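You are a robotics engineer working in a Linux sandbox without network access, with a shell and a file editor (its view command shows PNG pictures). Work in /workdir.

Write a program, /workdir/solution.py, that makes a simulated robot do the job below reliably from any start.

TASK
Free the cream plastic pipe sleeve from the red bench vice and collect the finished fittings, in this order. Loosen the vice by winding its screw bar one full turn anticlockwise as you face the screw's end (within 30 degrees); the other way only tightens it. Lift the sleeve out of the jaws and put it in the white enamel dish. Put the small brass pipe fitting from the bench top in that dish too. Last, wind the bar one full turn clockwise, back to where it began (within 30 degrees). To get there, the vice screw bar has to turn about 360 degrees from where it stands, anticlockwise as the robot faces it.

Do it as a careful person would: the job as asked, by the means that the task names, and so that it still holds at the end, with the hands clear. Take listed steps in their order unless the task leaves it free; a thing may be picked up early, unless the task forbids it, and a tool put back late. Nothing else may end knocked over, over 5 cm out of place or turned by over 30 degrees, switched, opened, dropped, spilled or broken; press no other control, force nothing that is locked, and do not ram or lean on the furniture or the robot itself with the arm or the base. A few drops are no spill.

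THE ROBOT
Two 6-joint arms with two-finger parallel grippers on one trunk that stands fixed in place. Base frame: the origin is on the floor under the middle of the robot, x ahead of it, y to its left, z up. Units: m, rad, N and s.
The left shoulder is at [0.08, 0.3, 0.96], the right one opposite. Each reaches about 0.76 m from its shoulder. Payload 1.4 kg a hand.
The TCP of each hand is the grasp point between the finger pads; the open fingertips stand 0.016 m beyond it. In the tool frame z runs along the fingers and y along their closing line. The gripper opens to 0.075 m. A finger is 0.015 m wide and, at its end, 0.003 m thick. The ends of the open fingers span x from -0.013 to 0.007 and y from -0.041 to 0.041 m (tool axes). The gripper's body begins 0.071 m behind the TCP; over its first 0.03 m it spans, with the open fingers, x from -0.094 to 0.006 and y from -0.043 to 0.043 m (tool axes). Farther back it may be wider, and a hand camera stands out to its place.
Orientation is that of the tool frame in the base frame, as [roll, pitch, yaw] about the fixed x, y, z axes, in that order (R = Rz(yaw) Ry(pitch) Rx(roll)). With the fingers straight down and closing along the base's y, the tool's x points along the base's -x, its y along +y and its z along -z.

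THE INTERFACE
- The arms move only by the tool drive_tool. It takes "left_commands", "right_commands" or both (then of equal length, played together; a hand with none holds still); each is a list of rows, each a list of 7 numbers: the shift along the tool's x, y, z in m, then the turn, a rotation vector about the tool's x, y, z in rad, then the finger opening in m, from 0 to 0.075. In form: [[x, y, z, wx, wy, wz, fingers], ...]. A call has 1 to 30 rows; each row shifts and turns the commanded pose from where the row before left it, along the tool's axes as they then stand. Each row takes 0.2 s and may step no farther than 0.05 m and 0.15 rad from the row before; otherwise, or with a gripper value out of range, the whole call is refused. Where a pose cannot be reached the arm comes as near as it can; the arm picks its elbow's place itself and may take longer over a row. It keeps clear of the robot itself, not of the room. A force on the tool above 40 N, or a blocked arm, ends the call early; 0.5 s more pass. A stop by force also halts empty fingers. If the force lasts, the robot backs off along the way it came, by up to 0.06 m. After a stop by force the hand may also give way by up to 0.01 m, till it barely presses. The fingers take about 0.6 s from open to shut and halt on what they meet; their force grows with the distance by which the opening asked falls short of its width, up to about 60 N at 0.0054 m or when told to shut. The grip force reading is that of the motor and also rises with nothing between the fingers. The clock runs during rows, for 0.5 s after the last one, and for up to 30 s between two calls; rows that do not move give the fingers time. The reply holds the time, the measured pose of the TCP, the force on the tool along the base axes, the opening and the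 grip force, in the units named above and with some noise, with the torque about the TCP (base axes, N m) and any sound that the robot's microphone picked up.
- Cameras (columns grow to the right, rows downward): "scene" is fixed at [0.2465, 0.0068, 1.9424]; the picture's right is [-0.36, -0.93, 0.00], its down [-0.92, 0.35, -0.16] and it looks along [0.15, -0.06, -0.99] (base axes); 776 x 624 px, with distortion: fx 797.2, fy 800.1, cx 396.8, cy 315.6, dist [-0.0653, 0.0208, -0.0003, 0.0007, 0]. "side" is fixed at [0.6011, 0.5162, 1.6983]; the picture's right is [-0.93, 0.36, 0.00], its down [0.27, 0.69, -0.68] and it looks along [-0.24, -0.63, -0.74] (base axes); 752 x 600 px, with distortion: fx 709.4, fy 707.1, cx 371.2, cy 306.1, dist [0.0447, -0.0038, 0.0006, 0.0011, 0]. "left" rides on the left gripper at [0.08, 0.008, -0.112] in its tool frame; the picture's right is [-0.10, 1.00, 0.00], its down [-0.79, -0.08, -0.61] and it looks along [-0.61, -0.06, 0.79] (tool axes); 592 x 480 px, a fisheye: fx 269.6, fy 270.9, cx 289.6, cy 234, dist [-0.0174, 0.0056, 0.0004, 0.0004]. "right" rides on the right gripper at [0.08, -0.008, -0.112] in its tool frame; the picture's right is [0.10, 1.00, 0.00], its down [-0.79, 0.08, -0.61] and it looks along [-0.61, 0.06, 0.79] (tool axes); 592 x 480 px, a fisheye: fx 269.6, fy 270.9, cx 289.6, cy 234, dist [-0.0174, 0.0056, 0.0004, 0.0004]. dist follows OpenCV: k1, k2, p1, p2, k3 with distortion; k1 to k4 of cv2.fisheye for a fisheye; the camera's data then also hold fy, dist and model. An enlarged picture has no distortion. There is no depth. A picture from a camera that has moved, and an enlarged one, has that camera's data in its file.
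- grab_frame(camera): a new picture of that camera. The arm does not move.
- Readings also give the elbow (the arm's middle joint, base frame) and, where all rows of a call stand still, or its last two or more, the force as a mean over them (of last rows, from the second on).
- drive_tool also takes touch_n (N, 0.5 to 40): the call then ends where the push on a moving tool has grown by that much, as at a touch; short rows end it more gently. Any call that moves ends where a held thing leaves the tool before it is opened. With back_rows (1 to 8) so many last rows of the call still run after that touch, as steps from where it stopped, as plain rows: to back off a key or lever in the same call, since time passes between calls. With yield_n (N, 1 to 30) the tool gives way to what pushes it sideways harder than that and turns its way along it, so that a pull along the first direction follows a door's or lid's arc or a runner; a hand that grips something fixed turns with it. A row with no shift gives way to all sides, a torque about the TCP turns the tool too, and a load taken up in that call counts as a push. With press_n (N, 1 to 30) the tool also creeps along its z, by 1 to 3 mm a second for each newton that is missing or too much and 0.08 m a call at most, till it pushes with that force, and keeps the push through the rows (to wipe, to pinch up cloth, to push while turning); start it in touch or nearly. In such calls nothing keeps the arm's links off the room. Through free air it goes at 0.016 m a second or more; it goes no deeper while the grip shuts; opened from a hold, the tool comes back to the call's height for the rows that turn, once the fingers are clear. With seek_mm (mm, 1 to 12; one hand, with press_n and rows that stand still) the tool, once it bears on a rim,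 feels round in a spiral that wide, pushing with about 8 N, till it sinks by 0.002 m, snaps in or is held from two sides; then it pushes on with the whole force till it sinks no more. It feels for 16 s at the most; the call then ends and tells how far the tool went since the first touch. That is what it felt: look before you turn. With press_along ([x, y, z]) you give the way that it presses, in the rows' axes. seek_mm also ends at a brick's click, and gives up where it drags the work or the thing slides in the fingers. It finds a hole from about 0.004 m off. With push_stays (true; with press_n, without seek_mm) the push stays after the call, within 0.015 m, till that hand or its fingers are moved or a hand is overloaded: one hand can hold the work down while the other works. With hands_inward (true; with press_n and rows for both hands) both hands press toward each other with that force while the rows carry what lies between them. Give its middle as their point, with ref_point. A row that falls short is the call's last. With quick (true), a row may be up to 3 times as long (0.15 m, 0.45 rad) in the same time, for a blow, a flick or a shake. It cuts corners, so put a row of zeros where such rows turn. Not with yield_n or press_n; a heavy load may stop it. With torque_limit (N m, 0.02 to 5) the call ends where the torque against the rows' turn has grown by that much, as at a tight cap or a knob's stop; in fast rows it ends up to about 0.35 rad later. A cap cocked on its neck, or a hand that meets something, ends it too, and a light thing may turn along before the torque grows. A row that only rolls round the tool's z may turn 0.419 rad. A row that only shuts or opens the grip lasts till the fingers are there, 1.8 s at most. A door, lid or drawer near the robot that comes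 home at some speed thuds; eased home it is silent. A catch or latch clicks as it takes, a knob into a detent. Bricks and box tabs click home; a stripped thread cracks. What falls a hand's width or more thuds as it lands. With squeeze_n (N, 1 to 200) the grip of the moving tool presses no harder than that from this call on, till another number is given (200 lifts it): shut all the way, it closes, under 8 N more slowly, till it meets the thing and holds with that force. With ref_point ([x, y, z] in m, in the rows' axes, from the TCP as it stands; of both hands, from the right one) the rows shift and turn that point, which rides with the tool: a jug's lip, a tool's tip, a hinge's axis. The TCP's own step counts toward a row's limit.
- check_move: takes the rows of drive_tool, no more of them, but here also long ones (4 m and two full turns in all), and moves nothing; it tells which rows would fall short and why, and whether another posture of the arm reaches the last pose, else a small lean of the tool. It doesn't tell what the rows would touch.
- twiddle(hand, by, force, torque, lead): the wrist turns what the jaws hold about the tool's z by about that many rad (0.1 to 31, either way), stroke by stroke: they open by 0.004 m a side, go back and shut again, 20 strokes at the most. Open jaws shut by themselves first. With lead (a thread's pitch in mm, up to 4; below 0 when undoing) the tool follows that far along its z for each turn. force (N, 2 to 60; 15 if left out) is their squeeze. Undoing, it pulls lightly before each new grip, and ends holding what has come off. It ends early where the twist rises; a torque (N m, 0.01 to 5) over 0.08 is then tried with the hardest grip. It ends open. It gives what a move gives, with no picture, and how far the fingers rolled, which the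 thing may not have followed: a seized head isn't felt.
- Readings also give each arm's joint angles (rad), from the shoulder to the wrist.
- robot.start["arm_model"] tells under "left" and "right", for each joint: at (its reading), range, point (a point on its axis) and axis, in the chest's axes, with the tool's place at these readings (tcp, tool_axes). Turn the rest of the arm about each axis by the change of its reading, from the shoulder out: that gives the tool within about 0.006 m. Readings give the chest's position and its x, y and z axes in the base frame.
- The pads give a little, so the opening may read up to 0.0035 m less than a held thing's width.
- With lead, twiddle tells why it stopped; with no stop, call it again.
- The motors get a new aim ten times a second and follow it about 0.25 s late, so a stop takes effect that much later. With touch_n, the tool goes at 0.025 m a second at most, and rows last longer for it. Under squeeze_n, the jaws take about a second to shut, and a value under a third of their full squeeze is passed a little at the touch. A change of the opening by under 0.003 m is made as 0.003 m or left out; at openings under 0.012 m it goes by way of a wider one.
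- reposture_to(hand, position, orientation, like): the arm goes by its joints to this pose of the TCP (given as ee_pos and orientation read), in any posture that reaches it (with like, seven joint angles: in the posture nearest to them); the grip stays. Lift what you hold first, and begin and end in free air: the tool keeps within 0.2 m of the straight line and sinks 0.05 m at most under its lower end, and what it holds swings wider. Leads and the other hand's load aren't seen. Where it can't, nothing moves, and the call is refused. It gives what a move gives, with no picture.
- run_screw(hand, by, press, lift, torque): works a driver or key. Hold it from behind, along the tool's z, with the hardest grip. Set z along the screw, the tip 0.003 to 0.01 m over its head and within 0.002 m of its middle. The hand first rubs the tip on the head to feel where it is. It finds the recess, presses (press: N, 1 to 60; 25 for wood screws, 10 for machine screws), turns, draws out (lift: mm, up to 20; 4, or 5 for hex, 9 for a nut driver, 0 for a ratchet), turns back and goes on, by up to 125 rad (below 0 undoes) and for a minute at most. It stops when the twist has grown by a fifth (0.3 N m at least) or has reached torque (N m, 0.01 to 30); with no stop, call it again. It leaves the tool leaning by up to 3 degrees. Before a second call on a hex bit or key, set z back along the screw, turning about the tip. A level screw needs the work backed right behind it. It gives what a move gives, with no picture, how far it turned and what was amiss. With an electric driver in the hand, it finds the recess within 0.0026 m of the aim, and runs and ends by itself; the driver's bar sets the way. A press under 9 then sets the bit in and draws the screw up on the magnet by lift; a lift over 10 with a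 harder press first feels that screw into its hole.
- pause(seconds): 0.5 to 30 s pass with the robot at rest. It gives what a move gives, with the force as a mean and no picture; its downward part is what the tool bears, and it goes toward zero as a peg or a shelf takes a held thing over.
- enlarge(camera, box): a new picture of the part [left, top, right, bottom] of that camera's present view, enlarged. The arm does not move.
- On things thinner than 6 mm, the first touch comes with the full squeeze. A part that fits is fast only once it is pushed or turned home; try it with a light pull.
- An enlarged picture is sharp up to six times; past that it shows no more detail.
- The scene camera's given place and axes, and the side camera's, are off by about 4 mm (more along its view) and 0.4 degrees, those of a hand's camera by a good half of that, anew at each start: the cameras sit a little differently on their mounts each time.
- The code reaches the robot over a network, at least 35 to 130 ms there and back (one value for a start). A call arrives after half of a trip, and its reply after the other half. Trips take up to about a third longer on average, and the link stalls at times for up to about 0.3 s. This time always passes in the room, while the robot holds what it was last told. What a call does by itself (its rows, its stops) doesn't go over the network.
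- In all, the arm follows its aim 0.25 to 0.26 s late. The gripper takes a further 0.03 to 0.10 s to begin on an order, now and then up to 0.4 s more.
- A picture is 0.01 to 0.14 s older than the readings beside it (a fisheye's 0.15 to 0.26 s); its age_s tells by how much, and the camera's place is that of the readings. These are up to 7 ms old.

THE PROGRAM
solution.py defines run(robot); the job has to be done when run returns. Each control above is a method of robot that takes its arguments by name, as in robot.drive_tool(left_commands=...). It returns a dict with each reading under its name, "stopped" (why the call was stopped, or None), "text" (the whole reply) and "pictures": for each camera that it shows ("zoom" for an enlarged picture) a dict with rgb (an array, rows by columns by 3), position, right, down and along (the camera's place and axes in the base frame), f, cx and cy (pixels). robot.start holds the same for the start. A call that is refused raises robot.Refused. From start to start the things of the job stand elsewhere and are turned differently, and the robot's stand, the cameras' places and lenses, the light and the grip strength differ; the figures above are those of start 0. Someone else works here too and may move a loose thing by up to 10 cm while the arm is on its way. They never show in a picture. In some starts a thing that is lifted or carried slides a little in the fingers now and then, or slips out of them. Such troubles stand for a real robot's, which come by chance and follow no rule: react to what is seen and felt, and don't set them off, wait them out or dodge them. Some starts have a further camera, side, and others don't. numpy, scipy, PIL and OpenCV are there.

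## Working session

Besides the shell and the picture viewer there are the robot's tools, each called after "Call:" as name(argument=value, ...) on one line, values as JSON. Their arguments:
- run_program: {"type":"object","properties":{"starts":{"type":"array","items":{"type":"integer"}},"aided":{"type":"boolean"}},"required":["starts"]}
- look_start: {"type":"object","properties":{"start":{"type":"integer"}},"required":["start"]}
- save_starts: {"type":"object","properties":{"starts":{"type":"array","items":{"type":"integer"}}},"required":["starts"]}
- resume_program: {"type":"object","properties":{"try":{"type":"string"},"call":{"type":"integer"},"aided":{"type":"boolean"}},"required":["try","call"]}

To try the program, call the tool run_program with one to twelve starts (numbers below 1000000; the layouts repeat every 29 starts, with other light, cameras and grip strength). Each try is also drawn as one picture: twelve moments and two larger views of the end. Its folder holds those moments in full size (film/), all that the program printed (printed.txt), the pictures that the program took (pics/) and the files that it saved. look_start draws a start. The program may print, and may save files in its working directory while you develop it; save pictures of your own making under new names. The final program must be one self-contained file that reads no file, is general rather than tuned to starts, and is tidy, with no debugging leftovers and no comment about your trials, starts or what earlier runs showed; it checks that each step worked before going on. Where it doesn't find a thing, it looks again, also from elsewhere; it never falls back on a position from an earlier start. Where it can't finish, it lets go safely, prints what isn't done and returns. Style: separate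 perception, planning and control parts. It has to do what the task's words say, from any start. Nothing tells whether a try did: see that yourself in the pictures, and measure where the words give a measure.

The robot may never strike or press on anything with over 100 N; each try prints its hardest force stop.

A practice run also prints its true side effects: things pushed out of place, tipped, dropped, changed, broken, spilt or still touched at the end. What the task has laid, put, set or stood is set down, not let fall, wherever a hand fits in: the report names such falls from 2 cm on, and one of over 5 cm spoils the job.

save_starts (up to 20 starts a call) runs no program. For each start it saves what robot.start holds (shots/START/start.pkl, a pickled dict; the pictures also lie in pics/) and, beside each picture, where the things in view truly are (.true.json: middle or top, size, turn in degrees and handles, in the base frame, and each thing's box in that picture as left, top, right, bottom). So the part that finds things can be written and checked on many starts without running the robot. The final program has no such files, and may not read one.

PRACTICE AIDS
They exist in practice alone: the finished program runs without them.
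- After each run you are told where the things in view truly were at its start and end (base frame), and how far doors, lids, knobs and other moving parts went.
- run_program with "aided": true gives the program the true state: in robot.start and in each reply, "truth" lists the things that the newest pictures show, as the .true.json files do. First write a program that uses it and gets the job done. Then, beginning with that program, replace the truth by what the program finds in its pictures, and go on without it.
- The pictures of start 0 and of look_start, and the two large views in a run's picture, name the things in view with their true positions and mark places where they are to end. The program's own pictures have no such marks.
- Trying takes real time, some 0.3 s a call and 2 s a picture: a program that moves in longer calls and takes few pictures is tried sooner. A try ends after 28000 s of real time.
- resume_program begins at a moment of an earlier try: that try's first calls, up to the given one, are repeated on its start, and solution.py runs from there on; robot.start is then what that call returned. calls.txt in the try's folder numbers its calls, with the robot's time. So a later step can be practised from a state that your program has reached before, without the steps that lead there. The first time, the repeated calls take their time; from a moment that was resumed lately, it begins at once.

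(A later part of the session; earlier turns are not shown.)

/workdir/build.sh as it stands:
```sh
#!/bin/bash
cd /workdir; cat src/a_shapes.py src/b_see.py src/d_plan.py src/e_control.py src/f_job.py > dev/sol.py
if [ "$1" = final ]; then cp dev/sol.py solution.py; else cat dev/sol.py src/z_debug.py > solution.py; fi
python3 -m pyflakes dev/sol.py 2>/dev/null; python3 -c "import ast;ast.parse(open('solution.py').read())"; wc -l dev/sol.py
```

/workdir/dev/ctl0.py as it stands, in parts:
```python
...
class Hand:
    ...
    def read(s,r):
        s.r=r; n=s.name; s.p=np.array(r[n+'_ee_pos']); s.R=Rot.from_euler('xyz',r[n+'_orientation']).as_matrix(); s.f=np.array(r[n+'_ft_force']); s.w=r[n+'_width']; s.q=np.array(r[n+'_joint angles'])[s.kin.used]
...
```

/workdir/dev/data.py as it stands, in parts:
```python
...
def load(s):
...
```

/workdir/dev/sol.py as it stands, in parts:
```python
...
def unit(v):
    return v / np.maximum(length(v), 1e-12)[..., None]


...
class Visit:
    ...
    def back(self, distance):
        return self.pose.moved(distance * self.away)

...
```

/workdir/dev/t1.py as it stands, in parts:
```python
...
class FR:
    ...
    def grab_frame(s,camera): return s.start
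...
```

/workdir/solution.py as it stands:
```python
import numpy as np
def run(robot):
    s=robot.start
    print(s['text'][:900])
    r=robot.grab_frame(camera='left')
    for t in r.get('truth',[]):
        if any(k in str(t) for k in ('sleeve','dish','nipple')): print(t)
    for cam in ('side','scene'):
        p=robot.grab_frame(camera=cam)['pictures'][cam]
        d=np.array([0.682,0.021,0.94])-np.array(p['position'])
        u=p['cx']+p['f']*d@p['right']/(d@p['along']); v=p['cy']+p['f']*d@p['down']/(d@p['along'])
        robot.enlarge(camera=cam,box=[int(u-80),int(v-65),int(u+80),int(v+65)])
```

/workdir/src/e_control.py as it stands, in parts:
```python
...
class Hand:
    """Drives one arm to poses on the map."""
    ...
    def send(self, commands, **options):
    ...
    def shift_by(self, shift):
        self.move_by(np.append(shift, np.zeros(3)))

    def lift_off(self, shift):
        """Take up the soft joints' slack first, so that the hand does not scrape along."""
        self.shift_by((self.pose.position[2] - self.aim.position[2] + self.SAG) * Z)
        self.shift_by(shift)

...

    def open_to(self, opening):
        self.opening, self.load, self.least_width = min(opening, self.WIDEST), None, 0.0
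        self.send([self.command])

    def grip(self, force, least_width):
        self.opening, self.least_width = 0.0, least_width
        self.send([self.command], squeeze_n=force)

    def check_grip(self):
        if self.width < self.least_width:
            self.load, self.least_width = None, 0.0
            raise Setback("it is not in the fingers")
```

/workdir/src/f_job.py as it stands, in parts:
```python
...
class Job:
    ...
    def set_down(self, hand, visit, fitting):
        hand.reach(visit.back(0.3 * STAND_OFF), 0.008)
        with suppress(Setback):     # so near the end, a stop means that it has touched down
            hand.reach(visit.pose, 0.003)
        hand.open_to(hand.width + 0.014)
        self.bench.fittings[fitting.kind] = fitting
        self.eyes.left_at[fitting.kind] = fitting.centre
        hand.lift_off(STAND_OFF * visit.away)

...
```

Call:
resume_program(try="032_start3022", call=91, aided=true)

```text
start 3022: the program ran to its end; ended at 189 s after 5 calls; force stops 0; side effects: flake dish is still touched; picture: runs/035_start3022/film.png
truly, at the start (base frame, m): vice screw bar middle [0.521, -0.141, 0.955], turned to 2160.0 degrees (shut 0.0, open 200.0); pvc sleeve middle [0.612, -0.134, 1.045], turned 4.0 degrees; enamel dish middle [0.682, 0.021, 0.927], turned -18.0 degrees; brass nipple middle [0.681, 0.283, 0.922], turned 106.0 degrees; vice jaw middle [0.595, -0.136, 0.979], slid to 0.036 (shut 0.0, open 0.08); pipe coupling middle [0.657, 0.545, 0.927], turned 4.0 degrees; light bulb middle [0.785, 0.292, 0.962], turned 4.0 degrees; pipe coupling middle [0.656, 0.603, 0.927], turned 4.0 degrees; compressor switch middle [0.746, -0.45, 0.72], turned to -0.0 degrees (shut 0.0, open 44.0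); pliers drawer middle [0.788, 0.431, 0.761], slid to 0.0 (shut 0.0, open 0.3); compressor relief valve middle [0.75, -0.51, 0.711], slid to -0.0 (shut 0.0, open 0.003); pipe coupling middle [0.657, 0.659, 0.927], turned 4.0 degrees; pliers middle [0.773, 0.522, 0.754], turned 4.0 degrees
truly, at the end (base frame, m): vice screw bar middle [0.515, -0.142, 0.955], turned to 2520.1 degrees (shut 0.0, open 200.0); pvc sleeve middle [0.659, 0.014, 0.936], turned 8.0 degrees; enamel dish middle [0.681, 0.022, 0.928], turned -18.0 degrees; vice jaw middle [0.589, -0.136, 0.979], slid to 0.042 (shut 0.0, open 0.08); blown light bulb middle [0.836, 0.206, 0.962], turned 4.0 degrees; light bulb middle [0.785, 0.292, 0.962], turned 4.0 degrees; light bulb middle [0.874, 0.299, 0.962], turned 4.0 degrees; bench grinder switch middle [1.05, -0.041, 0.937], turned to -7.0 degrees (shut -7.0, open 7.0); bench grinder wheels middle [1.125, -0.035, 1.034], turned to 0.0 degrees (shut 0.0, open 180.0)
truly, parts that move: vice screw bar turns from 0 (shut) to 200 (open) degrees: 2160 at the start, 2160 to 2520.1 on the way, 2520.1 at the end; vice jaw slides from 0 (shut) to 80 (open) mm: 36 at the start, 36 to 42 on the way, 42 at the end; compressor switch turns from 0 (shut) to 44 (open) degrees: -0 at the start, -0 to -0 on the way, -0 at the end; pliers drawer slides from 0 (shut) to 300 (open) mm: 0 at the start, 0 to 0 on the way, 0 at the end; compressor relief valve slides from 0 (shut) to 3 (open) mm: -0 at the start, -0 to -0 on the way, -0 at the end; bench grinder switch turns from -7 (shut) to 7 (open) degrees: -7 at the start, -7 to -7 on the way, -7 at the end; bench grinder wheels turns from 0 (shut) to 180 (open) degrees: 0 at the start, 0 to 0 on the way, 0 at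 the end
clock: 188.0
left_ee_pos: [0.7022, 0.0062, 0.9284]
left_orientation: [-2.435, 0.93, -2.644]
left_ft_force: [8.0, -4.0, 1.6]
left_mean force: [8.08, -3.31, 1.12]
left_torque: [0.16, 0.32, 0.01]
left_width: 0.0457
left_finger_force: 0.1
left_joint angles: [0.421, 1.114, 0.0, 0.71, 0.22, 1.662, 0.497]
left_elbow: [0.2942, 0.195, 1.0771]
right_ee_pos: [0.2551, -0.3024, 1.0936]
right_orientation: [-3.14, 1.002, 3.124]
right_ft_force: [-0.4, 1.0, 1.8]
right_mean force: [0.15, 1.23, 1.44]
right_torque: [-0.04, 0.05, -0.04]
right_width: 0.0483
right_finger_force: 0.0
right_joint angles: [0.0, -0.93, 0.0, 2.142, 0.93, 1.588, 0.01]
right_elbow: [-0.1319, -0.3, 1.118]
left joints allow a turn about the tool's z of: [2.443, -1.571]
chest position: [-0.0002, 0.0001, 0.9601]
chest axes: [[1.0, 0.0, 0.0001], [0.0, 1.0, 0.0], [-0.0001, 0.0, 1.0]]
{'name': 'pvc sleeve', 'centre': [0.659, 0.014, 0.936], 'size': [0.04, 0.035, 0.045], 'yaw': 8.0, 'tilt': 2, 'foot_top_z': [0.913, 0.959]}
{'name': 'enamel dish', 'centre': [0.681, 0.022, 0.928], 'size': [0.124, 0.121, 0.036], 'yaw': -18.0, 'tilt': 2, 'foot_top_z': [0.908, 0.949]}
{'name': 'brass nipple', 'centre': [0.687, -0.002, 0.928], 'size': [0.04, 0.027, 0.027], 'yaw': 80.0, 'tilt': 66, 'foot_top_z': [0.91, 0.946]}
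```

Call:
resume_program(try="032_start3022", call=93, aided=true)

```text
start 3022: the program ran to its end; ended at 193 s after 5 calls; force stops 0; side effects: flake dish was pushed out of place; flake dish is still touched; picture: runs/036_start3022/film.png
truly, at the start (base frame, m): vice screw bar middle [0.521, -0.141, 0.955], turned to 2160.0 degrees (shut 0.0, open 200.0); pvc sleeve middle [0.612, -0.134, 1.045], turned 4.0 degrees; enamel dish middle [0.682, 0.021, 0.927], turned -18.0 degrees; brass nipple middle [0.681, 0.283, 0.922], turned 106.0 degrees; vice jaw middle [0.595, -0.136, 0.979], slid to 0.036 (shut 0.0, open 0.08); pipe coupling middle [0.657, 0.545, 0.927], turned 4.0 degrees; light bulb middle [0.785, 0.292, 0.962], turned 4.0 degrees; pipe coupling middle [0.656, 0.603, 0.927], turned 4.0 degrees; compressor switch middle [0.746, -0.45, 0.72], turned to -0.0 degrees (shut 0.0, open 44.0); pliers drawer middle [0.788, 0.431, 0.761], slid to 0.0 (shut 0.0, open 0.3); compressor relief valve middle [0.75, -0.51, 0.711], slid to -0.0 (shut 0.0, open 0.003); pipe coupling middle [0.657, 0.659, 0.927], turned 4.0 degrees; pliers middle [0.773, 0.522, 0.754], turned 4.0 degrees
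truly, at the end (base frame, m): vice screw bar middle [0.515, -0.142, 0.955], turned to 2520.1 degrees (shut 0.0, open 200.0); pvc sleeve middle [0.63, 0.026, 0.98], turned 8.0 degrees; enamel dish middle [0.652, 0.034, 0.971], turned -18.0 degrees; vice jaw middle [0.589, -0.136, 0.979], slid to 0.042 (shut 0.0, open 0.08); blown light bulb middle [0.836, 0.206, 0.962], turned 4.0 degrees; light bulb middle [0.785, 0.292, 0.962], turned 4.0 degrees; light bulb middle [0.874, 0.299, 0.962], turned 4.0 degrees; bench grinder switch middle [1.05, -0.041, 0.937], turned to -7.0 degrees (shut -7.0, open 7.0)
truly, parts that move: vice screw bar turns from 0 (shut) to 200 (open) degrees: 2160 at the start, 2160 to 2520.1 on the way, 2520.1 at the end; vice jaw slides from 0 (shut) to 80 (open) mm: 36 at the start, 36 to 42 on the way, 42 at the end; compressor switch turns from 0 (shut) to 44 (open) degrees: -0 at the start, -0 to -0 on the way, -0 at the end; pliers drawer slides from 0 (shut) to 300 (open) mm: 0 at the start, 0 to 0 on the way, 0 at the end; compressor relief valve slides from 0 (shut) to 3 (open) mm: -0 at the start, -0 to -0 on the way, -0 at the end; bench grinder switch turns from -7 (shut) to 7 (open) degrees: -7 at the start, -7 to -7 on the way, -7 at the end; bench grinder wheels turns from 0 (shut) to 180 (open) degrees: 0 at the start, 0 to 0 on the way, 0 at the end
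clock: 192.5
left_ee_pos: [0.6758, 0.0168, 0.9693]
left_orientation: [-2.486, 0.904, -2.688]
left_ft_force: [0.8, -0.6, -2.4]
left_torque: [-0.04, -0.07, -0.06]
left_width: 0.0458
left_finger_force: 0.0
left_joint angles: [0.422, 0.948, 0.0, 0.831, 0.305, 1.66, 0.497]
left_elbow: [0.274, 0.2042, 1.1141]
right_ee_pos: [0.2552, -0.3023, 1.0937]
right_orientation: [-3.14, 1.002, 3.124]
right_ft_force: [0.3, 1.4, 1.1]
right_torque: [-0.03, 0.04, -0.02]
right_width: 0.0483
right_finger_force: 0.1
right_joint angles: [0.0, -0.93, 0.0, 2.142, 0.93, 1.588, 0.01]
right_elbow: [-0.1321, -0.2998, 1.1179]
left joints allow a turn about the tool's z of: [2.443, -1.571]
chest position: [-0.0001, 0.0001, 0.9601]
chest axes: [[1.0, 0.0, 0.0], [0.0, 1.0, 0.0], [0.0, 0.0, 1.0]]
{'name': 'pvc sleeve', 'centre': [0.63, 0.026, 0.98], 'size': [0.04, 0.035, 0.045], 'yaw': 8.0, 'tilt': 1, 'foot_top_z': [0.957, 1.003]}
{'name': 'enamel dish', 'centre': [0.652, 0.034, 0.971], 'size': [0.124, 0.121, 0.036], 'yaw': -18.0, 'tilt': 1, 'foot_top_z': [0.951, 0.991]}
{'name': 'brass nipple', 'centre': [0.658, 0.01, 0.971], 'size': [0.04, 0.027, 0.027], 'yaw': 80.0, 'tilt': 64, 'foot_top_z': [0.952, 0.989]}
```

```bash
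cd /workdir && cp dev/final_v2.py solution.py; ls runs/035_start3022/pics; python3 - <<'E'
from PIL import Image
import glob
W=560;H=455
im=Image.new('RGB',(W*3,H*2))
for j,r in enumerate(('034','035')):
    fs=sorted(glob.glob(f'runs/{r}_start3022/pics/*.png'))
    fs=[[f for f in fs if 'left' in f][-1]]+[f for f in fs if 'zoom' in f][-2:]
    for i,f in enumerate(fs):
        a=Image.open(f).convert('RGB'); a.thumbnail((W,H)); im.paste(a,(W*i,H*j))
im.save('/tmp/m3022b.png')
E
```

```text
116_left.json
116_left.png
117_side.json
117_side.png
118_zoom.json
118_zoom.png
119_scene.json
119_scene.png
120_zoom.json
120_zoom.png
```

View /tmp/m3022b.png

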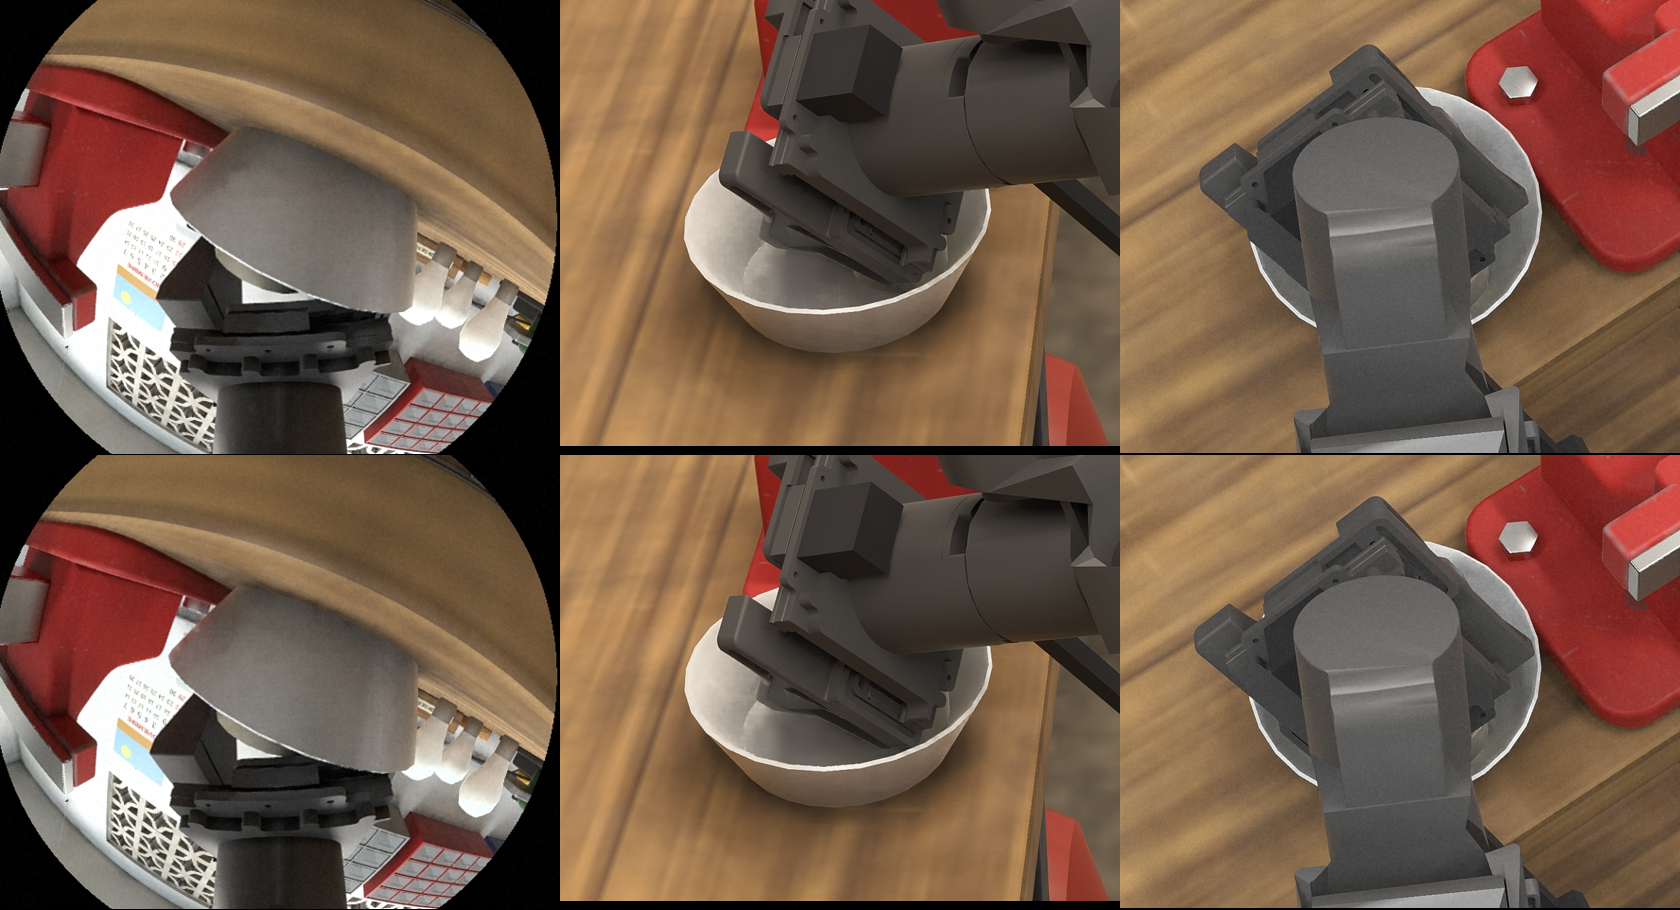

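```bash
cd /workdir && cat > dev/probe2.py <<'E'
import numpy as np
from scipy.spatial.transform import Rotation as Ro
def run(robot):
    def show(tag,r):
        t=robot.grab_frame(camera='left').get('truth',[])
        print(tag,'t',r['clock'],'w',r['left_width'],'ff',r['left_finger_force'],'p',r['left_ee_pos'],[l for l in r['text'].split('\n') if not l.startswith(('left','right','chest','clock'))],[(x['name'][:6],x['centre'],x['tilt']) for x in t if x['name'] in('enamel dish','brass nipple','pvc sleeve')])
    R=Ro.from_euler('xyz',robot.start['left_orientation']).as_matrix()
    w=robot.start['left_width']-0.004
    show('narrow',robot.drive_tool(left_commands=[[0]*6+[w]]))
    show('up',robot.drive_tool(left_commands=[[*(R.T@[0,0,0.005]),0,0,0,w]]*3))
    show('away',robot.drive_tool(left_commands=[[*(R.T@[-0.003,0.001,0.006]),0,0,0,w]]*8))
E
cp dev/probe2.py solution.py; for r in 030_start301{0,1,2,3}; do awk '{d=$2-p; p=$2; if ($4=="drive_tool") printf "%.1f ", d; else printf ". "}' runs/$r/calls.txt; echo; done
```

```text
. . . . . 4.9 3.8 . . . . . . . 3.3 . 3.3 4.0 . 4.1 1.2 4.7 . 2.0 2.0 1.5 2.8 6.6 1.1 1.0 2.1 . 1.0 7.2 1.0 . 2.1 2.0 2.9 6.6 1.0 0.9 2.2 . 5.4 . . . 5.1 5.1 . 2.3 . 2.1 1.5 3.0 1.6 2.7 7.4 . 2.5 2.0 0.7 1.8 2.7 4.5 . . . . . . 7.5 4.1 . 2.4 . 2.2 1.7 1.8 2.8 6.4 . 2.1 1.7 1.6 1.6 0.9 1.6 2.7 4.4 . . . 1.4 5.0 . 2.1 1.5 2.0 2.9 6.6 1.2 1.0 2.1 . 1.0 7.1 1.0 . 2.0 1.6 2.1 2.9 6.6 1.2 0.9 2.2 . 5.2 
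. . . . . 4.4 3.6 . . . . . . . 2.9 . 2.9 4.2 . 4.3 1.2 4.6 . 2.0 1.6 1.9 3.7 6.6 1.1 1.0 2.1 . 1.0 7.0 1.0 . 2.1 1.5 2.0 3.0 6.5 1.0 0.9 2.2 . 5.1 . . . 4.6 3.6 . 2.3 . 2.0 1.6 1.6 1.5 3.2 1.6 2.7 8.7 . 2.2 1.8 1.0 1.5 3.0 5.1 . . . . . . 5.8 4.8 . 2.3 . 2.3 1.5 1.8 1.7 2.8 5.4 . 2.5 1.8 1.3 1.8 2.7 5.3 . . . 1.6 5.0 . 2.0 2.0 2.9 6.6 1.2 0.9 2.2 . 1.0 7.0 1.0 . 1.9 1.5 2.0 2.7 6.6 1.1 1.0 2.2 . 5.0 
. . . . . 4.9 3.7 . . . . . . . . . . . 2.6 . 2.6 4.4 . 4.4 1.2 4.6 . 2.0 1.6 2.0 2.9 6.6 1.1 1.0 2.2 . 1.0 7.0 1.2 . 2.1 1.6 2.0 2.7 6.6 1.2 0.9 2.2 . 5.0 . . . . . . . 4.4 3.4 . 2.2 . 2.0 3.1 2.0 2.8 7.4 . 3.1 1.8 0.9 1.8 2.8 5.2 . . . . . . . . . . 7.5 5.6 . 2.2 . 2.2 1.8 1.9 2.7 6.9 . 2.2 1.8 1.6 1.5 1.0 1.7 2.8 4.8 . . . 2.2 4.6 . 2.0 2.0 1.6 3.4 6.6 1.2 1.0 2.2 . 1.1 6.9 1.2 . 2.0 1.6 2.0 2.9 6.6 1.2 0.9 2.2 . 5.1 
. . . . . 4.6 3.8 . . . . . . . 3.3 . 3.3 3.8 . 3.9 1.2 4.6 . 2.0 1.6 1.9 2.8 6.5 1.2 0.9 2.2 . 1.0 7.0 1.1 . 2.0 1.6 2.2 1.6 2.9 6.6 1.1 1.0 2.1 . 5.3 . . . 4.8 3.7 . 2.1 . 2.1 1.5 3.2 1.5 2.8 6.3 . 2.1 1.5 1.6 1.9 1.6 0.9 1.6 2.7 5.3 . . . . . . 5.6 4.0 . 2.2 . 2.2 1.8 1.8 2.7 7.2 . 2.3 1.5 1.8 0.9 1.6 2.7 4.3 . . . 1.6 4.8 . 2.2 1.9 2.8 6.5 1.2 0.9 2.2 . 1.0 7.1 1.1 . 1.9 2.0 1.6 2.9 6.7 1.1 1.0 2.1 . 4.8 
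```

Call:
resume_program(try="032_start3022", call=91, aided=true)

```text
start 3022: the program ran to its end; ended at 193 s after 6 calls; force stops 0; side effects: none; picture: runs/037_start3022/film.png
truly, at the start (base frame, m): vice screw bar middle [0.521, -0.141, 0.955], turned to 2160.0 degrees (shut 0.0, open 200.0); pvc sleeve middle [0.612, -0.134, 1.045], turned 4.0 degrees; enamel dish middle [0.682, 0.021, 0.927], turned -18.0 degrees; brass nipple middle [0.681, 0.283, 0.922], turned 106.0 degrees; vice jaw middle [0.595, -0.136, 0.979], slid to 0.036 (shut 0.0, open 0.08); pipe coupling middle [0.657, 0.545, 0.927], turned 4.0 degrees; light bulb middle [0.785, 0.292, 0.962], turned 4.0 degrees; pipe coupling middle [0.656, 0.603, 0.927], turned 4.0 degrees; compressor switch middle [0.746, -0.45, 0.72], turned to -0.0 degrees (shut 0.0, open 44.0); pliers drawer middle [0.788, 0.431, 0.761], slid to 0.0 (shut 0.0, open 0.3); compressor relief valve middle [0.75, -0.51, 0.711], slid to -0.0 (shut 0.0, open 0.003); pipe coupling middle [0.657, 0.659, 0.927], turned 4.0 degrees; pliers middle [0.773, 0.522, 0.754], turned 4.0 degrees
truly, at the end (base frame, m): vice screw bar middle [0.515, -0.142, 0.955], turned to 2520.1 degrees (shut 0.0, open 200.0); pvc sleeve middle [0.659, 0.014, 0.935], turned 8.0 degrees; enamel dish middle [0.681, 0.022, 0.927], turned -18.0 degrees; brass nipple middle [0.688, -0.002, 0.926], turned 79.0 degrees; vice jaw middle [0.589, -0.136, 0.979], slid to 0.042 (shut 0.0, open 0.08); blown light bulb middle [0.836, 0.206, 0.962], turned 4.0 degrees; light bulb middle [0.785, 0.292, 0.962], turned 4.0 degrees; light bulb middle [0.874, 0.299, 0.962], turned 4.0 degrees; bench grinder switch middle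 [1.05, -0.041, 0.937], turned to -7.0 degrees (shut -7.0, open 7.0)
truly, parts that move: vice screw bar turns from 0 (shut) to 200 (open) degrees: 2160 at the start, 2160 to 2520.1 on the way, 2520.1 at the end; vice jaw slides from 0 (shut) to 80 (open) mm: 36 at the start, 36 to 42 on the way, 42 at the end; compressor switch turns from 0 (shut) to 44 (open) degrees: -0 at the start, -0 to -0 on the way, -0 at the end; pliers drawer slides from 0 (shut) to 300 (open) mm: 0 at the start, 0 to 0 on the way, 0 at the end; compressor relief valve slides from 0 (shut) to 3 (open) mm: -0 at the start, -0 to -0 on the way, -0 at the end; bench grinder switch turns from -7 (shut) to 7 (open) degrees: -7 at the start, -7 to -7 on the way, -7 at the end; bench grinder wheels turns from 0 (shut) to 180 (open) degrees: 0 at the start, 0 to 0 on the way, 0 at the end
narrow t 189.3 w 0.0417 ff 0.0 p [0.7022, 0.0062, 0.9284] [] [('pvc sl', [0.659, 0.014, 0.935], 0), ('enamel', [0.681, 0.022, 0.927], 0), ('brass ', [0.688, -0.002, 0.926], 62)]
up t 190.7 w 0.0417 ff 0.2 p [0.702, 0.0066, 0.9427] [] [('pvc sl', [0.659, 0.014, 0.935], 0), ('enamel', [0.681, 0.022, 0.927], 0), ('brass ', [0.688, -0.002, 0.926], 62)]
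away t 193.1 w 0.0417 ff 0.0 p [0.6812, 0.0144, 0.9907] [] [('pvc sl', [0.659, 0.014, 0.935], 0), ('enamel', [0.681, 0.022, 0.927], 0), ('brass ', [0.688, -0.002, 0.926], 62)]
```

```bash
cd /workdir && ./build.sh && python3 - <<'E'
import glob,re,numpy as np
D=[]
for f in sorted(glob.glob('runs/0*/log.txt')):
    L=open(f).read().split('\n'); mode=False; last=None; plan=None
    for l in L:
        if '== put_in_dish' in l: mode=True; last=None
        elif '==' in l: mode=False
        if mode and 'plan_into_dish' in l: plan=re.sub(' +',' ',l.split('plan_into_dish')[1])[:28]
        m=re.search(r'send (\w) (\d+).* w ([\d.]+)',l)
        if mode and m:
            w=float(m.group(3))
            if m.group(2)=='1' and last: D.append((round((w-last-0.014)*1e3,1),f.split('/')[1],last,plan))
            last=w
D.sort()
print(len(D)); print(np.percentile([d[0] for d in D],[0,1,5,25,50,75,95,100]))
for d in D[:14]: print(d)
print()
for d in sorted([d for d in D if d[3] and d[1]>'012'],key=lambda d:-float(d[3].split()[1]))[:16]: print(d)
E
```

```text
1820 dev/sol.py
97
[-41.7    -2.052  -0.2    -0.1     0.      0.1     0.22   26.2  ]
(-41.7, '015_start56', 0.0605, ' R 6.7 tilt 58 incl 10 [186.')
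(-0.4, '013_start22', 0.0398, ' R 7.5 tilt 55 incl 20 [323.')
(-0.2, '011_start1', 0.0395, ' L 6.5 tilt 29 incl 29 [180.')
(-0.2, '012_start1', 0.0395, ' L 6.3 tilt 38 incl 5 [150.5')
(-0.2, '012_start20', 0.0262, ' L 8.5 tilt 48 incl 24 [236.')
(-0.2, '013_start53', 0.0344, ' R 3.9 tilt 50 incl 5 [226.5')
(-0.2, '020_start11', 0.0253, ' L 6.7 tilt 47 incl 2 [277.8')
(-0.1, '011_start3', 0.0341, ' R 4.6 tilt 51 incl -26 [323')
(-0.1, '012_start3', 0.0394, ' R 10.7 tilt 40 incl -36 [33')
(-0.1, '012_start48', 0.0344, ' R 4.7 tilt 53 incl -7 [186.')
(-0.1, '013_start51', 0.0394, ' L 4.7 tilt 31 incl 12 [275.')
(-0.1, '014_start61', 0.0343, ' R 4.4 tilt 54 incl 19 [324.')
(-0.1, '014_start61', 0.0394, ' R 8.4 tilt 44 incl 13 [293.')
(-0.1, '014_start90', 0.0258, ' L 12.1 tilt 60 incl 0 [284.')

(-0.1, '017_start93', 0.0394, ' L 36.9 tilt 66 incl 0 [145.')
(0.0, '013_start35', 0.0394, ' L 26.8 tilt 63 incl -1 [146')
(0.1, '015_start46', 0.0393, ' L 19.8 tilt 58 incl 1 [204.')
(-0.0, '012_start93', 0.0344, ' R 17.0 tilt 77 incl -1 [180')
(-0.0, '013_start24', 0.0392, ' L 16.3 tilt 54 incl 7 [189.')
(0.1, '013_start46', 0.0393, ' L 15.7 tilt 56 incl 3 [202.')
(0.0, '015_start47', 0.0343, ' R 15.4 tilt 41 incl 37 [190')
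(-0.1, '014_start90', 0.0258, ' L 12.1 tilt 60 incl 0 [284.')
(0.1, '013_start56', 0.0392, ' L 12.1 tilt 53 incl -3 [150')
(0.0, '012_start48', 0.0255, ' L 11.8 tilt 40 incl -38 [15')
(0.1, '015_start24', 0.0395, ' L 11.1 tilt 64 incl -10 [21')
(0.1, '015_start24', 0.0395, ' L 10.8 tilt 54 incl 3 [188.')
(-0.1, '012_start3', 0.0394, ' R 10.7 tilt 40 incl -36 [33')
(0.1, '014_start80', 0.0395, ' L 10.7 tilt 49 incl -6 [264')
(-0.0, '022_start1000', 0.0259, ' L 9.5 tilt 50 incl -4 [336.')
(0.0, '024_start1000', 0.0343, ' L 8.7 tilt 61 incl 21 [377.')
```

Call:
run_program(starts=[3022], aided=true)

```text
start 3022: the program ran to its end; ended at 272 s after 131 calls; force stops 0; side effects: none; picture: runs/038_start3022/film.png
truly, at the start (base frame, m): vice screw bar middle [0.521, -0.141, 0.955], turned to 2160.0 degrees (shut 0.0, open 200.0); pvc sleeve middle [0.612, -0.134, 1.045], turned 4.0 degrees; enamel dish middle [0.682, 0.021, 0.927], turned -18.0 degrees; brass nipple middle [0.681, 0.283, 0.922], turned 106.0 degrees; vice jaw middle [0.595, -0.136, 0.979], slid to 0.036 (shut 0.0, open 0.08); pipe coupling middle [0.657, 0.545, 0.927], turned 4.0 degrees; light bulb middle [0.785, 0.292, 0.962], turned 4.0 degrees; pipe coupling middle [0.656, 0.603, 0.927], turned 4.0 degrees; compressor switch middle [0.746, -0.45, 0.72], turned to -0.0 degrees (shut 0.0, open 44.0); pliers drawer middle [0.788, 0.431, 0.761], slid to 0.0 (shut 0.0, open 0.3); compressor relief valve middle [0.75, -0.51, 0.711], slid to -0.0 (shut 0.0, open 0.003); pipe coupling middle [0.657, 0.659, 0.927], turned 4.0 degrees; pliers middle [0.773, 0.522, 0.754], turned 4.0 degrees
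truly, at the end (base frame, m): vice screw bar middle [0.521, -0.141, 0.955], turned to 2157.7 degrees (shut 0.0, open 200.0); pvc sleeve middle [0.666, 0.02, 0.935], turned 7.0 degrees; enamel dish middle [0.681, 0.024, 0.927], turned -19.0 degrees; brass nipple middle [0.695, 0.006, 0.926], turned 77.0 degrees; vice jaw middle [0.595, -0.136, 0.979], slid to 0.036 (shut 0.0, open 0.08)
truly, parts that move: vice screw bar turns from 0 (shut) to 200 (open) degrees: 2160 at the start, 2157.7 to 2519.4 on the way, 2157.7 at the end; vice jaw slides from 0 (shut) to 80 (open) mm: 36 at the start, 36 to 42 on the way, 36 at the end; compressor switch turns from 0 (shut) to 44 (open) degrees: -0 at the start, -0 to -0 on the way, -0 at the end; pliers drawer slides from 0 (shut) to 300 (open) mm: 0 at the start, 0 to 0 on the way, 0 at the end; compressor relief valve slides from 0 (shut) to 3 (open) mm: -0 at the start, -0 to -0 on the way, -0 at the end; bench grinder switch turns from -7 (shut) to 7 (open) degrees: -7 at the start, -7 to -7 on the way, -7 at the end; bench grinder wheels turns from 0 (shut) to 180 (open) degrees: 0 at the start, 0 to 0 on the way, 0 at the end; pipe welder switch turns from 0 (shut) to 44 (open) degrees: -0 at the start, -0 to -0 on the way, -0 at the end
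```

```bash
cd /workdir && awk '/== collect/{p=1} /== wind/{p=0} p' runs/038_start3022/log.txt | sed -E 's/ +/ /g; s/\[ /[/g' | cut -c1-200
```

```text
 92.1 #48 == collect 
 92.1 #48 == search_for 
 97.6 #49 send r 20 at [-275. -140.9 138.5] err [3. -0.7 -0.9] [-0.1 0.4 -0. ] f [1.1 0.3 -2.3] w 0.0418
 97.6 #52 SURVEY scene dish [170.9 151.1 -28. ] [173. 149.2 -28. ] | sleeve [86.7 0.6 87.9] [0.7 0. 0.7] [89.3 0.2 87. ] 47 | brass fitting [188.9 411.2 -32.9] [-0.2 1. -0. ] [192. 410.5 -33. ] 0 bulb
 97.6 #52 grasp R False 0.9 tilt 51 incl 0 [-0.9 0. -1.1]
 97.6 #52 plan_into_dish R 10.1 tilt 69 incl -3 [185.8 143.9 -7.8] [0.4 0.1 0.9]
 97.6 #52 grasp L False 7.1 tilt 81 incl -2 [0.2 -0.2 5.1]
 97.6 #52 plan_into_dish L 6.5 tilt 62 incl -16 [183.8 143.7 -9.1] [0.9 -0. 0.4]
 97.6 #52 == pick right
103.3 #53 send r 1 at [-275.8 -140.8 138.7] err [2.1 -0.6 -0.7] [0.1 0.3 0. ] f [0.9 1.2 -2.7] w 0.0678
107.6 #54 send r 16 at [65.1 -1.1 146. ] err [-1.9 -2.8 3. ] [-0.1 0.4 0.3] f [-6.9 -3.4 -5.1] w 0.0678
107.6 #55 PLACE right Vice 1.00 [1.7 -0.2 0.5 -0.2 0.3 0.6] err [3.8 0.4 7.4 0.1 -0.3 0.7]
110.1 #56 send r 8 at [77.3 2.3 122.6] err [-1.7 -1.5 10.8] [0.2 -0.3 -0. ] f [0. -0.2 1.7] w 0.0678
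110.1 #56 reach miss [-0.2 -1.4 -7.8 -0.4 0.8 0.3]
110.1 #57 PLACE right Vice 0.96 [0.9 -0.7 0.1 -0. 0.1 -0.3] err [2.8 0.9 7.2 0.1 -0.4 0.9]
112.5 #58 send r 8 at [87.5 2.7 84.4] err [-1.4 0.6 8.8] [0.4 -0.7 -0.2] f [-0.2 -0.1 2.1] w 0.0678
114.2 #59 send r 5 at [87.9 1.3 82.5] err [-0.6 0.9 5.2] [0.2 -0.5 -0.2] f [-6.6 -1.9 -3.3] w 0.0678
115.8 #60 send r 5 at [87.7 -0.2 82.7] err [-0. -0.1 2.3] [0.1 -0.2 -0.1] f [-5.9 -2.7 -3.5] w 0.0678
117.4 #61 send r 5 at [87.1 0.4 85.7] err [-0.1 -0.1 2.3] [0.1 -0.1 -0.1] f [-0.4 -0.7 -0.3] w 0.0678
117.4 #61 reach miss [-0.2 0.1 0.8 0. -0.2 -0. ]
120.4 #62 send r 1 at [87.2 1.4 84.3] err [-0.1 0.9 0.9] [0.1 -0.1 -0. ] f [2.7 1.4 1.3] w 0.0344
122.2 #63 send r 5 at [87. 1.1 98.8] err [-0.3 0.5 2.6] [0.1 -0.1 -0.1] f [7.5 3. 3.6] w 0.0343
125.0 #64 send r 11 at [66.8 -0.8 156.7] err [-0.3 -2.3 3.9] [0.1 0.1 0.1] f [5.3 2.5 5.1] w 0.0343
125.0 #64 == put_in_dish right
125.0 #64 plan_into_dish R 10.4 tilt 70 incl 0 [183.8 143.2 -7.8] [0.4 0.1 0.9]
131.8 #65 send r 20 at [150.8 144.1 28.3] err [-0.7 1.7 -12.4] [-0.4 1. 0.5] f [-5.9 -4.9 -3.1] w 0.0343
131.8 #66 PLACE right Dish 0.58/0.68 [-2.8 -0.6 2.8 0.5 -0.3 0.1] err [5.1 1. 4.7 -0.6 -0. 0.8]
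134.2 #67 send r 7 at [172.8 140.2 22.6] err [-2.3 -1.2 4.3] [-0.1 0.4 -0. ] f [-3.1 -0.4 1.1] w 0.0343
136.2 #68 send r 5 at [174.2 141.6 18.9] err [-1.5 -0.6 5.5] [0.1 -0. -0.1] f [3.7 2.2 0.2] w 0.0343
138.0 #69 send r 5 at [174.5 142.7 15.2] err [-1.4 -0.1 6.9] [0.1 0.1 0.1] f [3.9 2.6 0.4] w 0.0343
139.9 #70 send r 5 at [174.9 143.3 7.9] err [-1.1 0.5 4.6] [-0. 0.1 0.1] f [4.8 2.7 1. ] w 0.0343
139.9 #70 reach miss [-0.3 -0.5 -2. -0. 0.2 0.1]
143.5 #71 send r 6 at [184.8 143.4 -8.9] err [-0.8 0.7 4.8] [0.1 -0.1 -0. ] f [1.4 0.7 2.2] w 0.0343
143.5 #71 reach miss [-0.3 -0.3 -0.1 -0.1 0.2 0.1]
145.0 #72 send r 1 at [184.9 143.2 -8.9] err [-0.7 0.5 4.8] [0.1 -0. -0.1] f [-2.6 -0.9 -0.7] w 0.0483
146.8 #73 send r 6 at [185.3 142.9 3.1] err [-0.3 0.1 0.1] [0.2 -0.1 -0. ] f [-5.5 -2.5 -2.1] w 0.0483
149.6 #74 send r 11 at [156.2 140.7 46.8] err [3.9 -0.8 -6.2] [-0.2 0.1 0.3] f [7.6 4.6 1.1] w 0.0483
149.6 #74 == search_for 
155.4 #75 send r 23 at [-276. -140.6 144.1] err [1.9 -0.5 4.7] [0.1 -0.5 -0.3] f [-0.2 2.3 1.8] w 0.0483
155.4 #78 SURVEY scene dish [171. 151.1 -28. ] [173. 149.2 -28. ] | sleeve [162. 143.2 -18.5] [-0. 0. 1.] [164.4 142.8 -20. ] 0 | brass fitting [188.9 411.2 -32.9] [-0.2 1. -0. ] [192. 410.5 -33. ] 0 
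155.4 #78 == collect 
155.4 #78 == search_for 
155.4 #81 SURVEY scene dish [170.9 151.1 -28. ] [173. 149.2 -28. ] | sleeve [162.1 143.3 -18.5] [-0. 0. 1.] [164.4 142.8 -20. ] 0 | brass fitting [189. 411.2 -32.9] [-0.2 1. -0. ] [192. 410.5 -33. ] 0
155.4 #81 grasp R False 1917.5 tilt 85 incl -1 [-1.7 12.4 15.5]
155.4 #81 grasp R True 2211.7 tilt 85 incl 0 [-1. 0. 9.]
155.4 #81 grasp L False 23.4 tilt 50 incl 2 [2. 3. 5.5]
155.4 #81 plan_into_dish L 15.4 tilt 57 incl 11 [165.1 178. -11.4] [-0.6 0.8 -0.1]
155.4 #81 grasp L True 4.4 tilt 46 incl 0 [-1. 0. 8.9]
155.4 #81 plan_into_dish L 11.6 tilt 53 incl 0 [150.5 172.2 -10.2] [0.7 0.8 0. ]
155.4 #81 == pick left
164.2 #82 send l 1 at [-232.3 457.7 142.8] err [1.9 -0.6 3.2] [-0.3 -0.7 0.1] f [1.5 -0.8 2.5] w 0.0660
169.0 #83 send l 17 at [155.1 406.6 31.1] err [0.5 1.7 5.3] [-0. -0.3 -0.2] f [8.6 -0.2 3.3] w 0.0660
169.0 #84 PLACE left brass fitting 0.00/0.83/0.96 [3.6 2.9 2.5 0.1 -0.9 -0.6] err [0. 0.3 16.7 -4.3 -3.2 3.3]
171.4 #85 send l 8 at [166.8 404.8 -2.3] err [-0.8 -1. 3.9] [0.1 -0.4 0.2] f [4.5 -1.3 1.6] w 0.0660
171.4 #85 reach miss [1.2 2.7 1.4 -0.1 0.1 -0.4]
171.4 #86 PLACE left brass fitting 0.00/0.37/0.91 [0. 3. 1. 0.1 -0. 0. ] err [0.1 -2.6 15.8 -4.4 -3.2 3.3]
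173.9 #87 send l 7 at [180.1 409.8 -27. ] err [-2.7 -1.3 4.4] [0.2 0. 0.3] f [-15.3 1.7 -2.5] w 0.0660
173.9 #87 reach miss [1.9 0.3 -0.4 -0.1 -0.5 -0.1]
175.9 #88 send l 1 at [182.9 409.4 -26.6] err [0.2 -1.5 4.8] [0.1 -0.4 -0. ] f [3.1 -0.7 1.6] w 0.0394
177.8 #89 send l 6 at [181.5 410.4 -13.7] err [-1.3 -0.7 0.8] [0.1 -0.1 -0. ] f [-13.2 0.9 -5.1] w 0.0393
180.6 #90 send l 11 at [157.7 407.5 27.1] err [2. 1.7 -11.3] [0. 0.8 -0.3] f [7.9 0.2 2.1] w 0.0393
180.6 #90 == put_in_dish left
180.6 #90 plan_into_dish L 14.1 tilt 66 incl -24 [199.3 134.2 -9.2] [0.1 0.9 -0.4]
186.9 #91 send l 18 at [171. 150.2 49.8] err [-0.9 4. 0.3] [0.5 0.5 0.3] f [-5.8 2.3 -1.1] w 0.0393
186.9 #92 PLACE left Dish 0.52/0.81 [-6.8 -2.8 2.8 -0.3 -0.3 -0.5] err [2.8 -0. 17.3 -5.3 -0.2 2.2]
189.4 #93 send l 8 at [186.1 140.1 18.6] err [-0.2 4.2 8.4] [0.3 -0. 0.5] f [-7.7 2.9 0.3] w 0.0393
191.0 #94 send l 5 at [187.4 139.2 17.8] err [1.7 3.5 12.4] [-0.1 -0.9 0.4] f [-4.4 1.4 0.9] w 0.0393
191.0 #94 reach miss [-2.1 0.5 -7.4 0.5 1.1 0. ]
193.0 #95 send l 7 at [193.8 135.8 -2.1] err [4.3 2.1 16.6] [-0.7 -1.9 0.3] f [0.5 -0.3 1.4] w 0.0393
194.7 #96 send l 5 at [190.6 136.5 -13.4] err [2.9 1.6 8.7] [-0.5 -1.2 0.2] f [0.1 -0.8 0.7] w 0.0393
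196.3 #97 send l 5 at [189.9 136.6 -13.1] err [1.6 1.1 4. ] [-0.3 -0.7 0.1] f [-4.7 3.4 -0.7] w 0.0393
197.9 #98 send l 5 at [189.4 137.9 -12.2] err [-0.2 1.8 0.2] [0. 0.3 0. ] f [-3.3 1.6 -0.1] w 0.0393
197.9 #98 reach miss [2. -0.5 5.8 -0.4 -1.2 0.1]
199.0 #99 send l 1 at [191.8 136.3 -8.1] err [2.4 0.3 4.2] [-0.5 -0.8 0. ] f [6. -2.4 1.3] w 0.0533
200.8 #100 send l 6 at [190.7 136.4 7.6] err [1.3 0.3 3.6] [-0.3 -0.7 0.2] f [-5.2 2.6 -1.1] w 0.0533
203.6 #101 send l 11 at [172.4 146. 48.2] err [2.5 1.2 -11.6] [0.3 0.7 0.1] f [3. -0.8 -1.3] w 0.0533
203.6 #101 == search_for 
208.9 #102 send l 21 at [-231.9 458.6 143.4] err [2.2 0.4 3.9] [0.1 -0.8 0.4] f [0.3 -1.1 1.9] w 0.0533
208.9 #105 SURVEY scene dish [170.7 153.6 -28. ] [172.2 152.2 -28. ] | sleeve [154.5 150.2 -18.5] [-0. 0. 1.] [156.9 149.4 -20. ] 0 | brass fitting [180.8 135.1 -27.9] [0.3 1. -0. ] [184.8 133.2 -29. 
```

```bash
cd /workdir && python3 - <<'E'
p='src/e_control.py'; s=open(p).read()
old='''    def open_to(self, opening):
        self.opening, self.load, self.least_width = min(opening, self.WIDEST), None, 0.0
        self.send([self.command])
'''
new='''    def open_to(self, opening):
        """Gives whether the fingers got there; if they wedge in something, they come back."""
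        self.opening, self.load, self.least_width = min(opening, self.WIDEST), None, 0.0
        self.send([self.command])
        if self.width > self.opening - 0.0004:
            return True
        self.opening = max(self.width - 0.004, 0.0)
        self.send([self.command])
        return False

    def release(self):
        """Open off the load, from higher up if there is no room for the fingers."""
        opening = self.width + 0.014
        for _ in range(3):
            if self.open_to(opening):
                return
            self.shift_by(0.005 * Z)
'''
assert old in s; open(p,'w').write(s.replace(old,new))
p='src/f_job.py'; s=open(p).read()
old='        hand.open_to(hand.width + 0.014)\n'
assert old in s; open(p,'w').write(s.replace(old,'        hand.release()\n'))
E
./build.sh final; python3 - <<'E'
import pickle,glob
f=sorted(glob.glob('/workdir/shots/*/start.pkl'))[0]
m=pickle.load(open(f,'rb'))['arm_model']
open('/workdir/solution.py','a').write('''

def run(robot):
    start={'arm_model':%r, **robot.start}
    class R:
        Refused=robot.Refused
        def drive_tool(s,**k):
            r=robot.drive_tool(**k); t=robot.grab_frame(camera='left').get('truth',[])
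            print('asked %%.4f'%%k['left_commands'][-1][6],'w',r['left_width'],'p',r['left_ee_pos'],[(x['name'][:6],x['centre'],x['tilt']) for x in t if x['name'] in('enamel dish','brass nipple','pvc sleeve')])
            return r
    r=R(); r.start=start
    h=Hand(r,'left'); h.release(); h.lift_off(0.06*unit(np.array([-.026,.010,.03])))
'''%m)
E
```

```text
1834 dev/sol.py
```

Call:
resume_program(try="032_start3022", call=90, aided=true)

```text
start 3022: the program ran to its end; ended at 197 s after 12 calls; force stops 0; side effects: none; picture: runs/039_start3022/film.png
truly, at the start (base frame, m): vice screw bar middle [0.521, -0.141, 0.955], turned to 2160.0 degrees (shut 0.0, open 200.0); pvc sleeve middle [0.612, -0.134, 1.045], turned 4.0 degrees; enamel dish middle [0.682, 0.021, 0.927], turned -18.0 degrees; brass nipple middle [0.681, 0.283, 0.922], turned 106.0 degrees; vice jaw middle [0.595, -0.136, 0.979], slid to 0.036 (shut 0.0, open 0.08); pipe coupling middle [0.657, 0.545, 0.927], turned 4.0 degrees; light bulb middle [0.785, 0.292, 0.962], turned 4.0 degrees; pipe coupling middle [0.656, 0.603, 0.927], turned 4.0 degrees; compressor switch middle [0.746, -0.45, 0.72], turned to -0.0 degrees (shut 0.0, open 44.0); pliers drawer middle [0.788, 0.431, 0.761], slid to 0.0 (shut 0.0, open 0.3); compressor relief valve middle [0.75, -0.51, 0.711], slid to -0.0 (shut 0.0, open 0.003); pipe coupling middle [0.657, 0.659, 0.927], turned 4.0 degrees; pliers middle [0.773, 0.522, 0.754], turned 4.0 degrees
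truly, at the end (base frame, m): vice screw bar middle [0.515, -0.142, 0.955], turned to 2520.1 degrees (shut 0.0, open 200.0); pvc sleeve middle [0.658, 0.016, 0.935], turned 6.0 degrees; enamel dish middle [0.68, 0.023, 0.927], turned -20.0 degrees; brass nipple middle [0.685, 0.0, 0.926], turned 76.0 degrees; vice jaw middle [0.589, -0.136, 0.979], slid to 0.042 (shut 0.0, open 0.08); blown light bulb middle [0.836, 0.206, 0.962], turned 4.0 degrees; light bulb middle [0.785, 0.292, 0.962], turned 4.0 degrees; light bulb middle [0.874, 0.299, 0.962], turned 4.0 degrees; bench grinder switch middle [1.05, -0.041, 0.937], turned to -7.0 degrees (shut -7.0, open 7.0)
truly, parts that move: vice screw bar turns from 0 (shut) to 200 (open) degrees: 2160 at the start, 2160 to 2520.1 on the way, 2520.1 at the end; vice jaw slides from 0 (shut) to 80 (open) mm: 36 at the start, 36 to 42 on the way, 42 at the end; compressor switch turns from 0 (shut) to 44 (open) degrees: -0 at the start, -0 to -0 on the way, -0 at the end; pliers drawer slides from 0 (shut) to 300 (open) mm: 0 at the start, 0 to 0 on the way, 0 at the end; compressor relief valve slides from 0 (shut) to 3 (open) mm: -0 at the start, -0 to -0 on the way, -0 at the end; bench grinder switch turns from -7 (shut) to 7 (open) degrees: -7 at the start, -7 to -7 on the way, -7 at the end; bench grinder wheels turns from 0 (shut) to 180 (open) degrees: 0 at the start, 0 to 0 on the way, 0 at the end
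asked 0.0535 w 0.0457 p [0.7024, 0.0062, 0.9285] [('pvc sl', [0.659, 0.014, 0.936], 2), ('enamel', [0.681, 0.022, 0.928], 2), ('brass ', [0.687, -0.002, 0.928], 66)]
asked 0.0417 w 0.0417 p [0.7024, 0.0062, 0.9285] [('pvc sl', [0.659, 0.014, 0.935], 0), ('enamel', [0.681, 0.022, 0.927], 0), ('brass ', [0.688, -0.002, 0.926], 62)]
asked 0.0417 w 0.0417 p [0.7025, 0.0062, 0.9328] [('pvc sl', [0.659, 0.014, 0.935], 0), ('enamel', [0.681, 0.022, 0.927], 0), ('brass ', [0.688, -0.002, 0.926], 61)]
asked 0.0535 w 0.0537 p [0.7026, 0.0058, 0.9332] [('pvc sl', [0.658, 0.016, 0.935], 0), ('enamel', [0.68, 0.023, 0.927], 0), ('brass ', [0.685, 0.0, 0.926], 66)]
asked 0.0535 w 0.0537 p [0.7021, 0.0063, 0.9434] [('pvc sl', [0.658, 0.016, 0.935], 0), ('enamel', [0.68, 0.023, 0.927], 0), ('brass ', [0.685, 0.0, 0.926], 66)]
asked 0.0535 w 0.0537 p [0.6644, 0.0217, 0.9852] [('pvc sl', [0.658, 0.016, 0.935], 0), ('enamel', [0.68, 0.023, 0.927], 0), ('brass ', [0.685, 0.0, 0.926], 66)]
```

```bash
cd /workdir && ./build.sh final && cp solution.py dev/final_v3.py && awk 'length>100' solution.py | wc -l && diff dev/final_v2.py solution.py; tail -22 solution.py
```

```text
1834 dev/sol.py
0
1524a1525
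>         """Gives whether the fingers got there; if they wedge in something, they come back."""
1526a1528,1540
>         if self.width > self.opening - 0.0004:
>             return True
>         self.opening = max(self.width - 0.004, 0.0)
>         self.send([self.command])
>         return False
> 
>     def release(self):
>         """Open off the load, from higher up if there is no room for the fingers."""
>         opening = self.width + 0.014
>         for _ in range(3):
>             if self.open_to(opening):
>                 return
>             self.shift_by(0.005 * Z)
1786c1800
<         hand.open_to(hand.width + 0.014)
---
>         hand.release()
                    self.put_on_bench(hand, grasp, hand)
                return
        raise Setback(f"the {hand.side} hand does not get free")


def run(robot):
    job = Job(robot)
    steps = [("find the vice", job.get_ready),
             ("loosen the vice", lambda: job.wind(2 * np.pi)),
             ("put the sleeve in the dish", lambda: job.collect([SLEEVE])),
             ("put the brass fitting in the dish", lambda: job.collect([SLEEVE, NIPPLE])),
             ("wind the bar back", lambda: job.wind(0.0)),
             ("take the hands clear", job.rest_hands)]
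    for number, (_, step) in enumerate(steps):
        try:
            step()
        except (Setback, robot.Refused) as trouble:
            print(f"Not done: {', '.join(name for name, _ in steps[number:])} ({trouble}).")
            if job.bench is not None:
                with suppress(Setback, robot.Refused):
                    job.rest_hands()
            return
```

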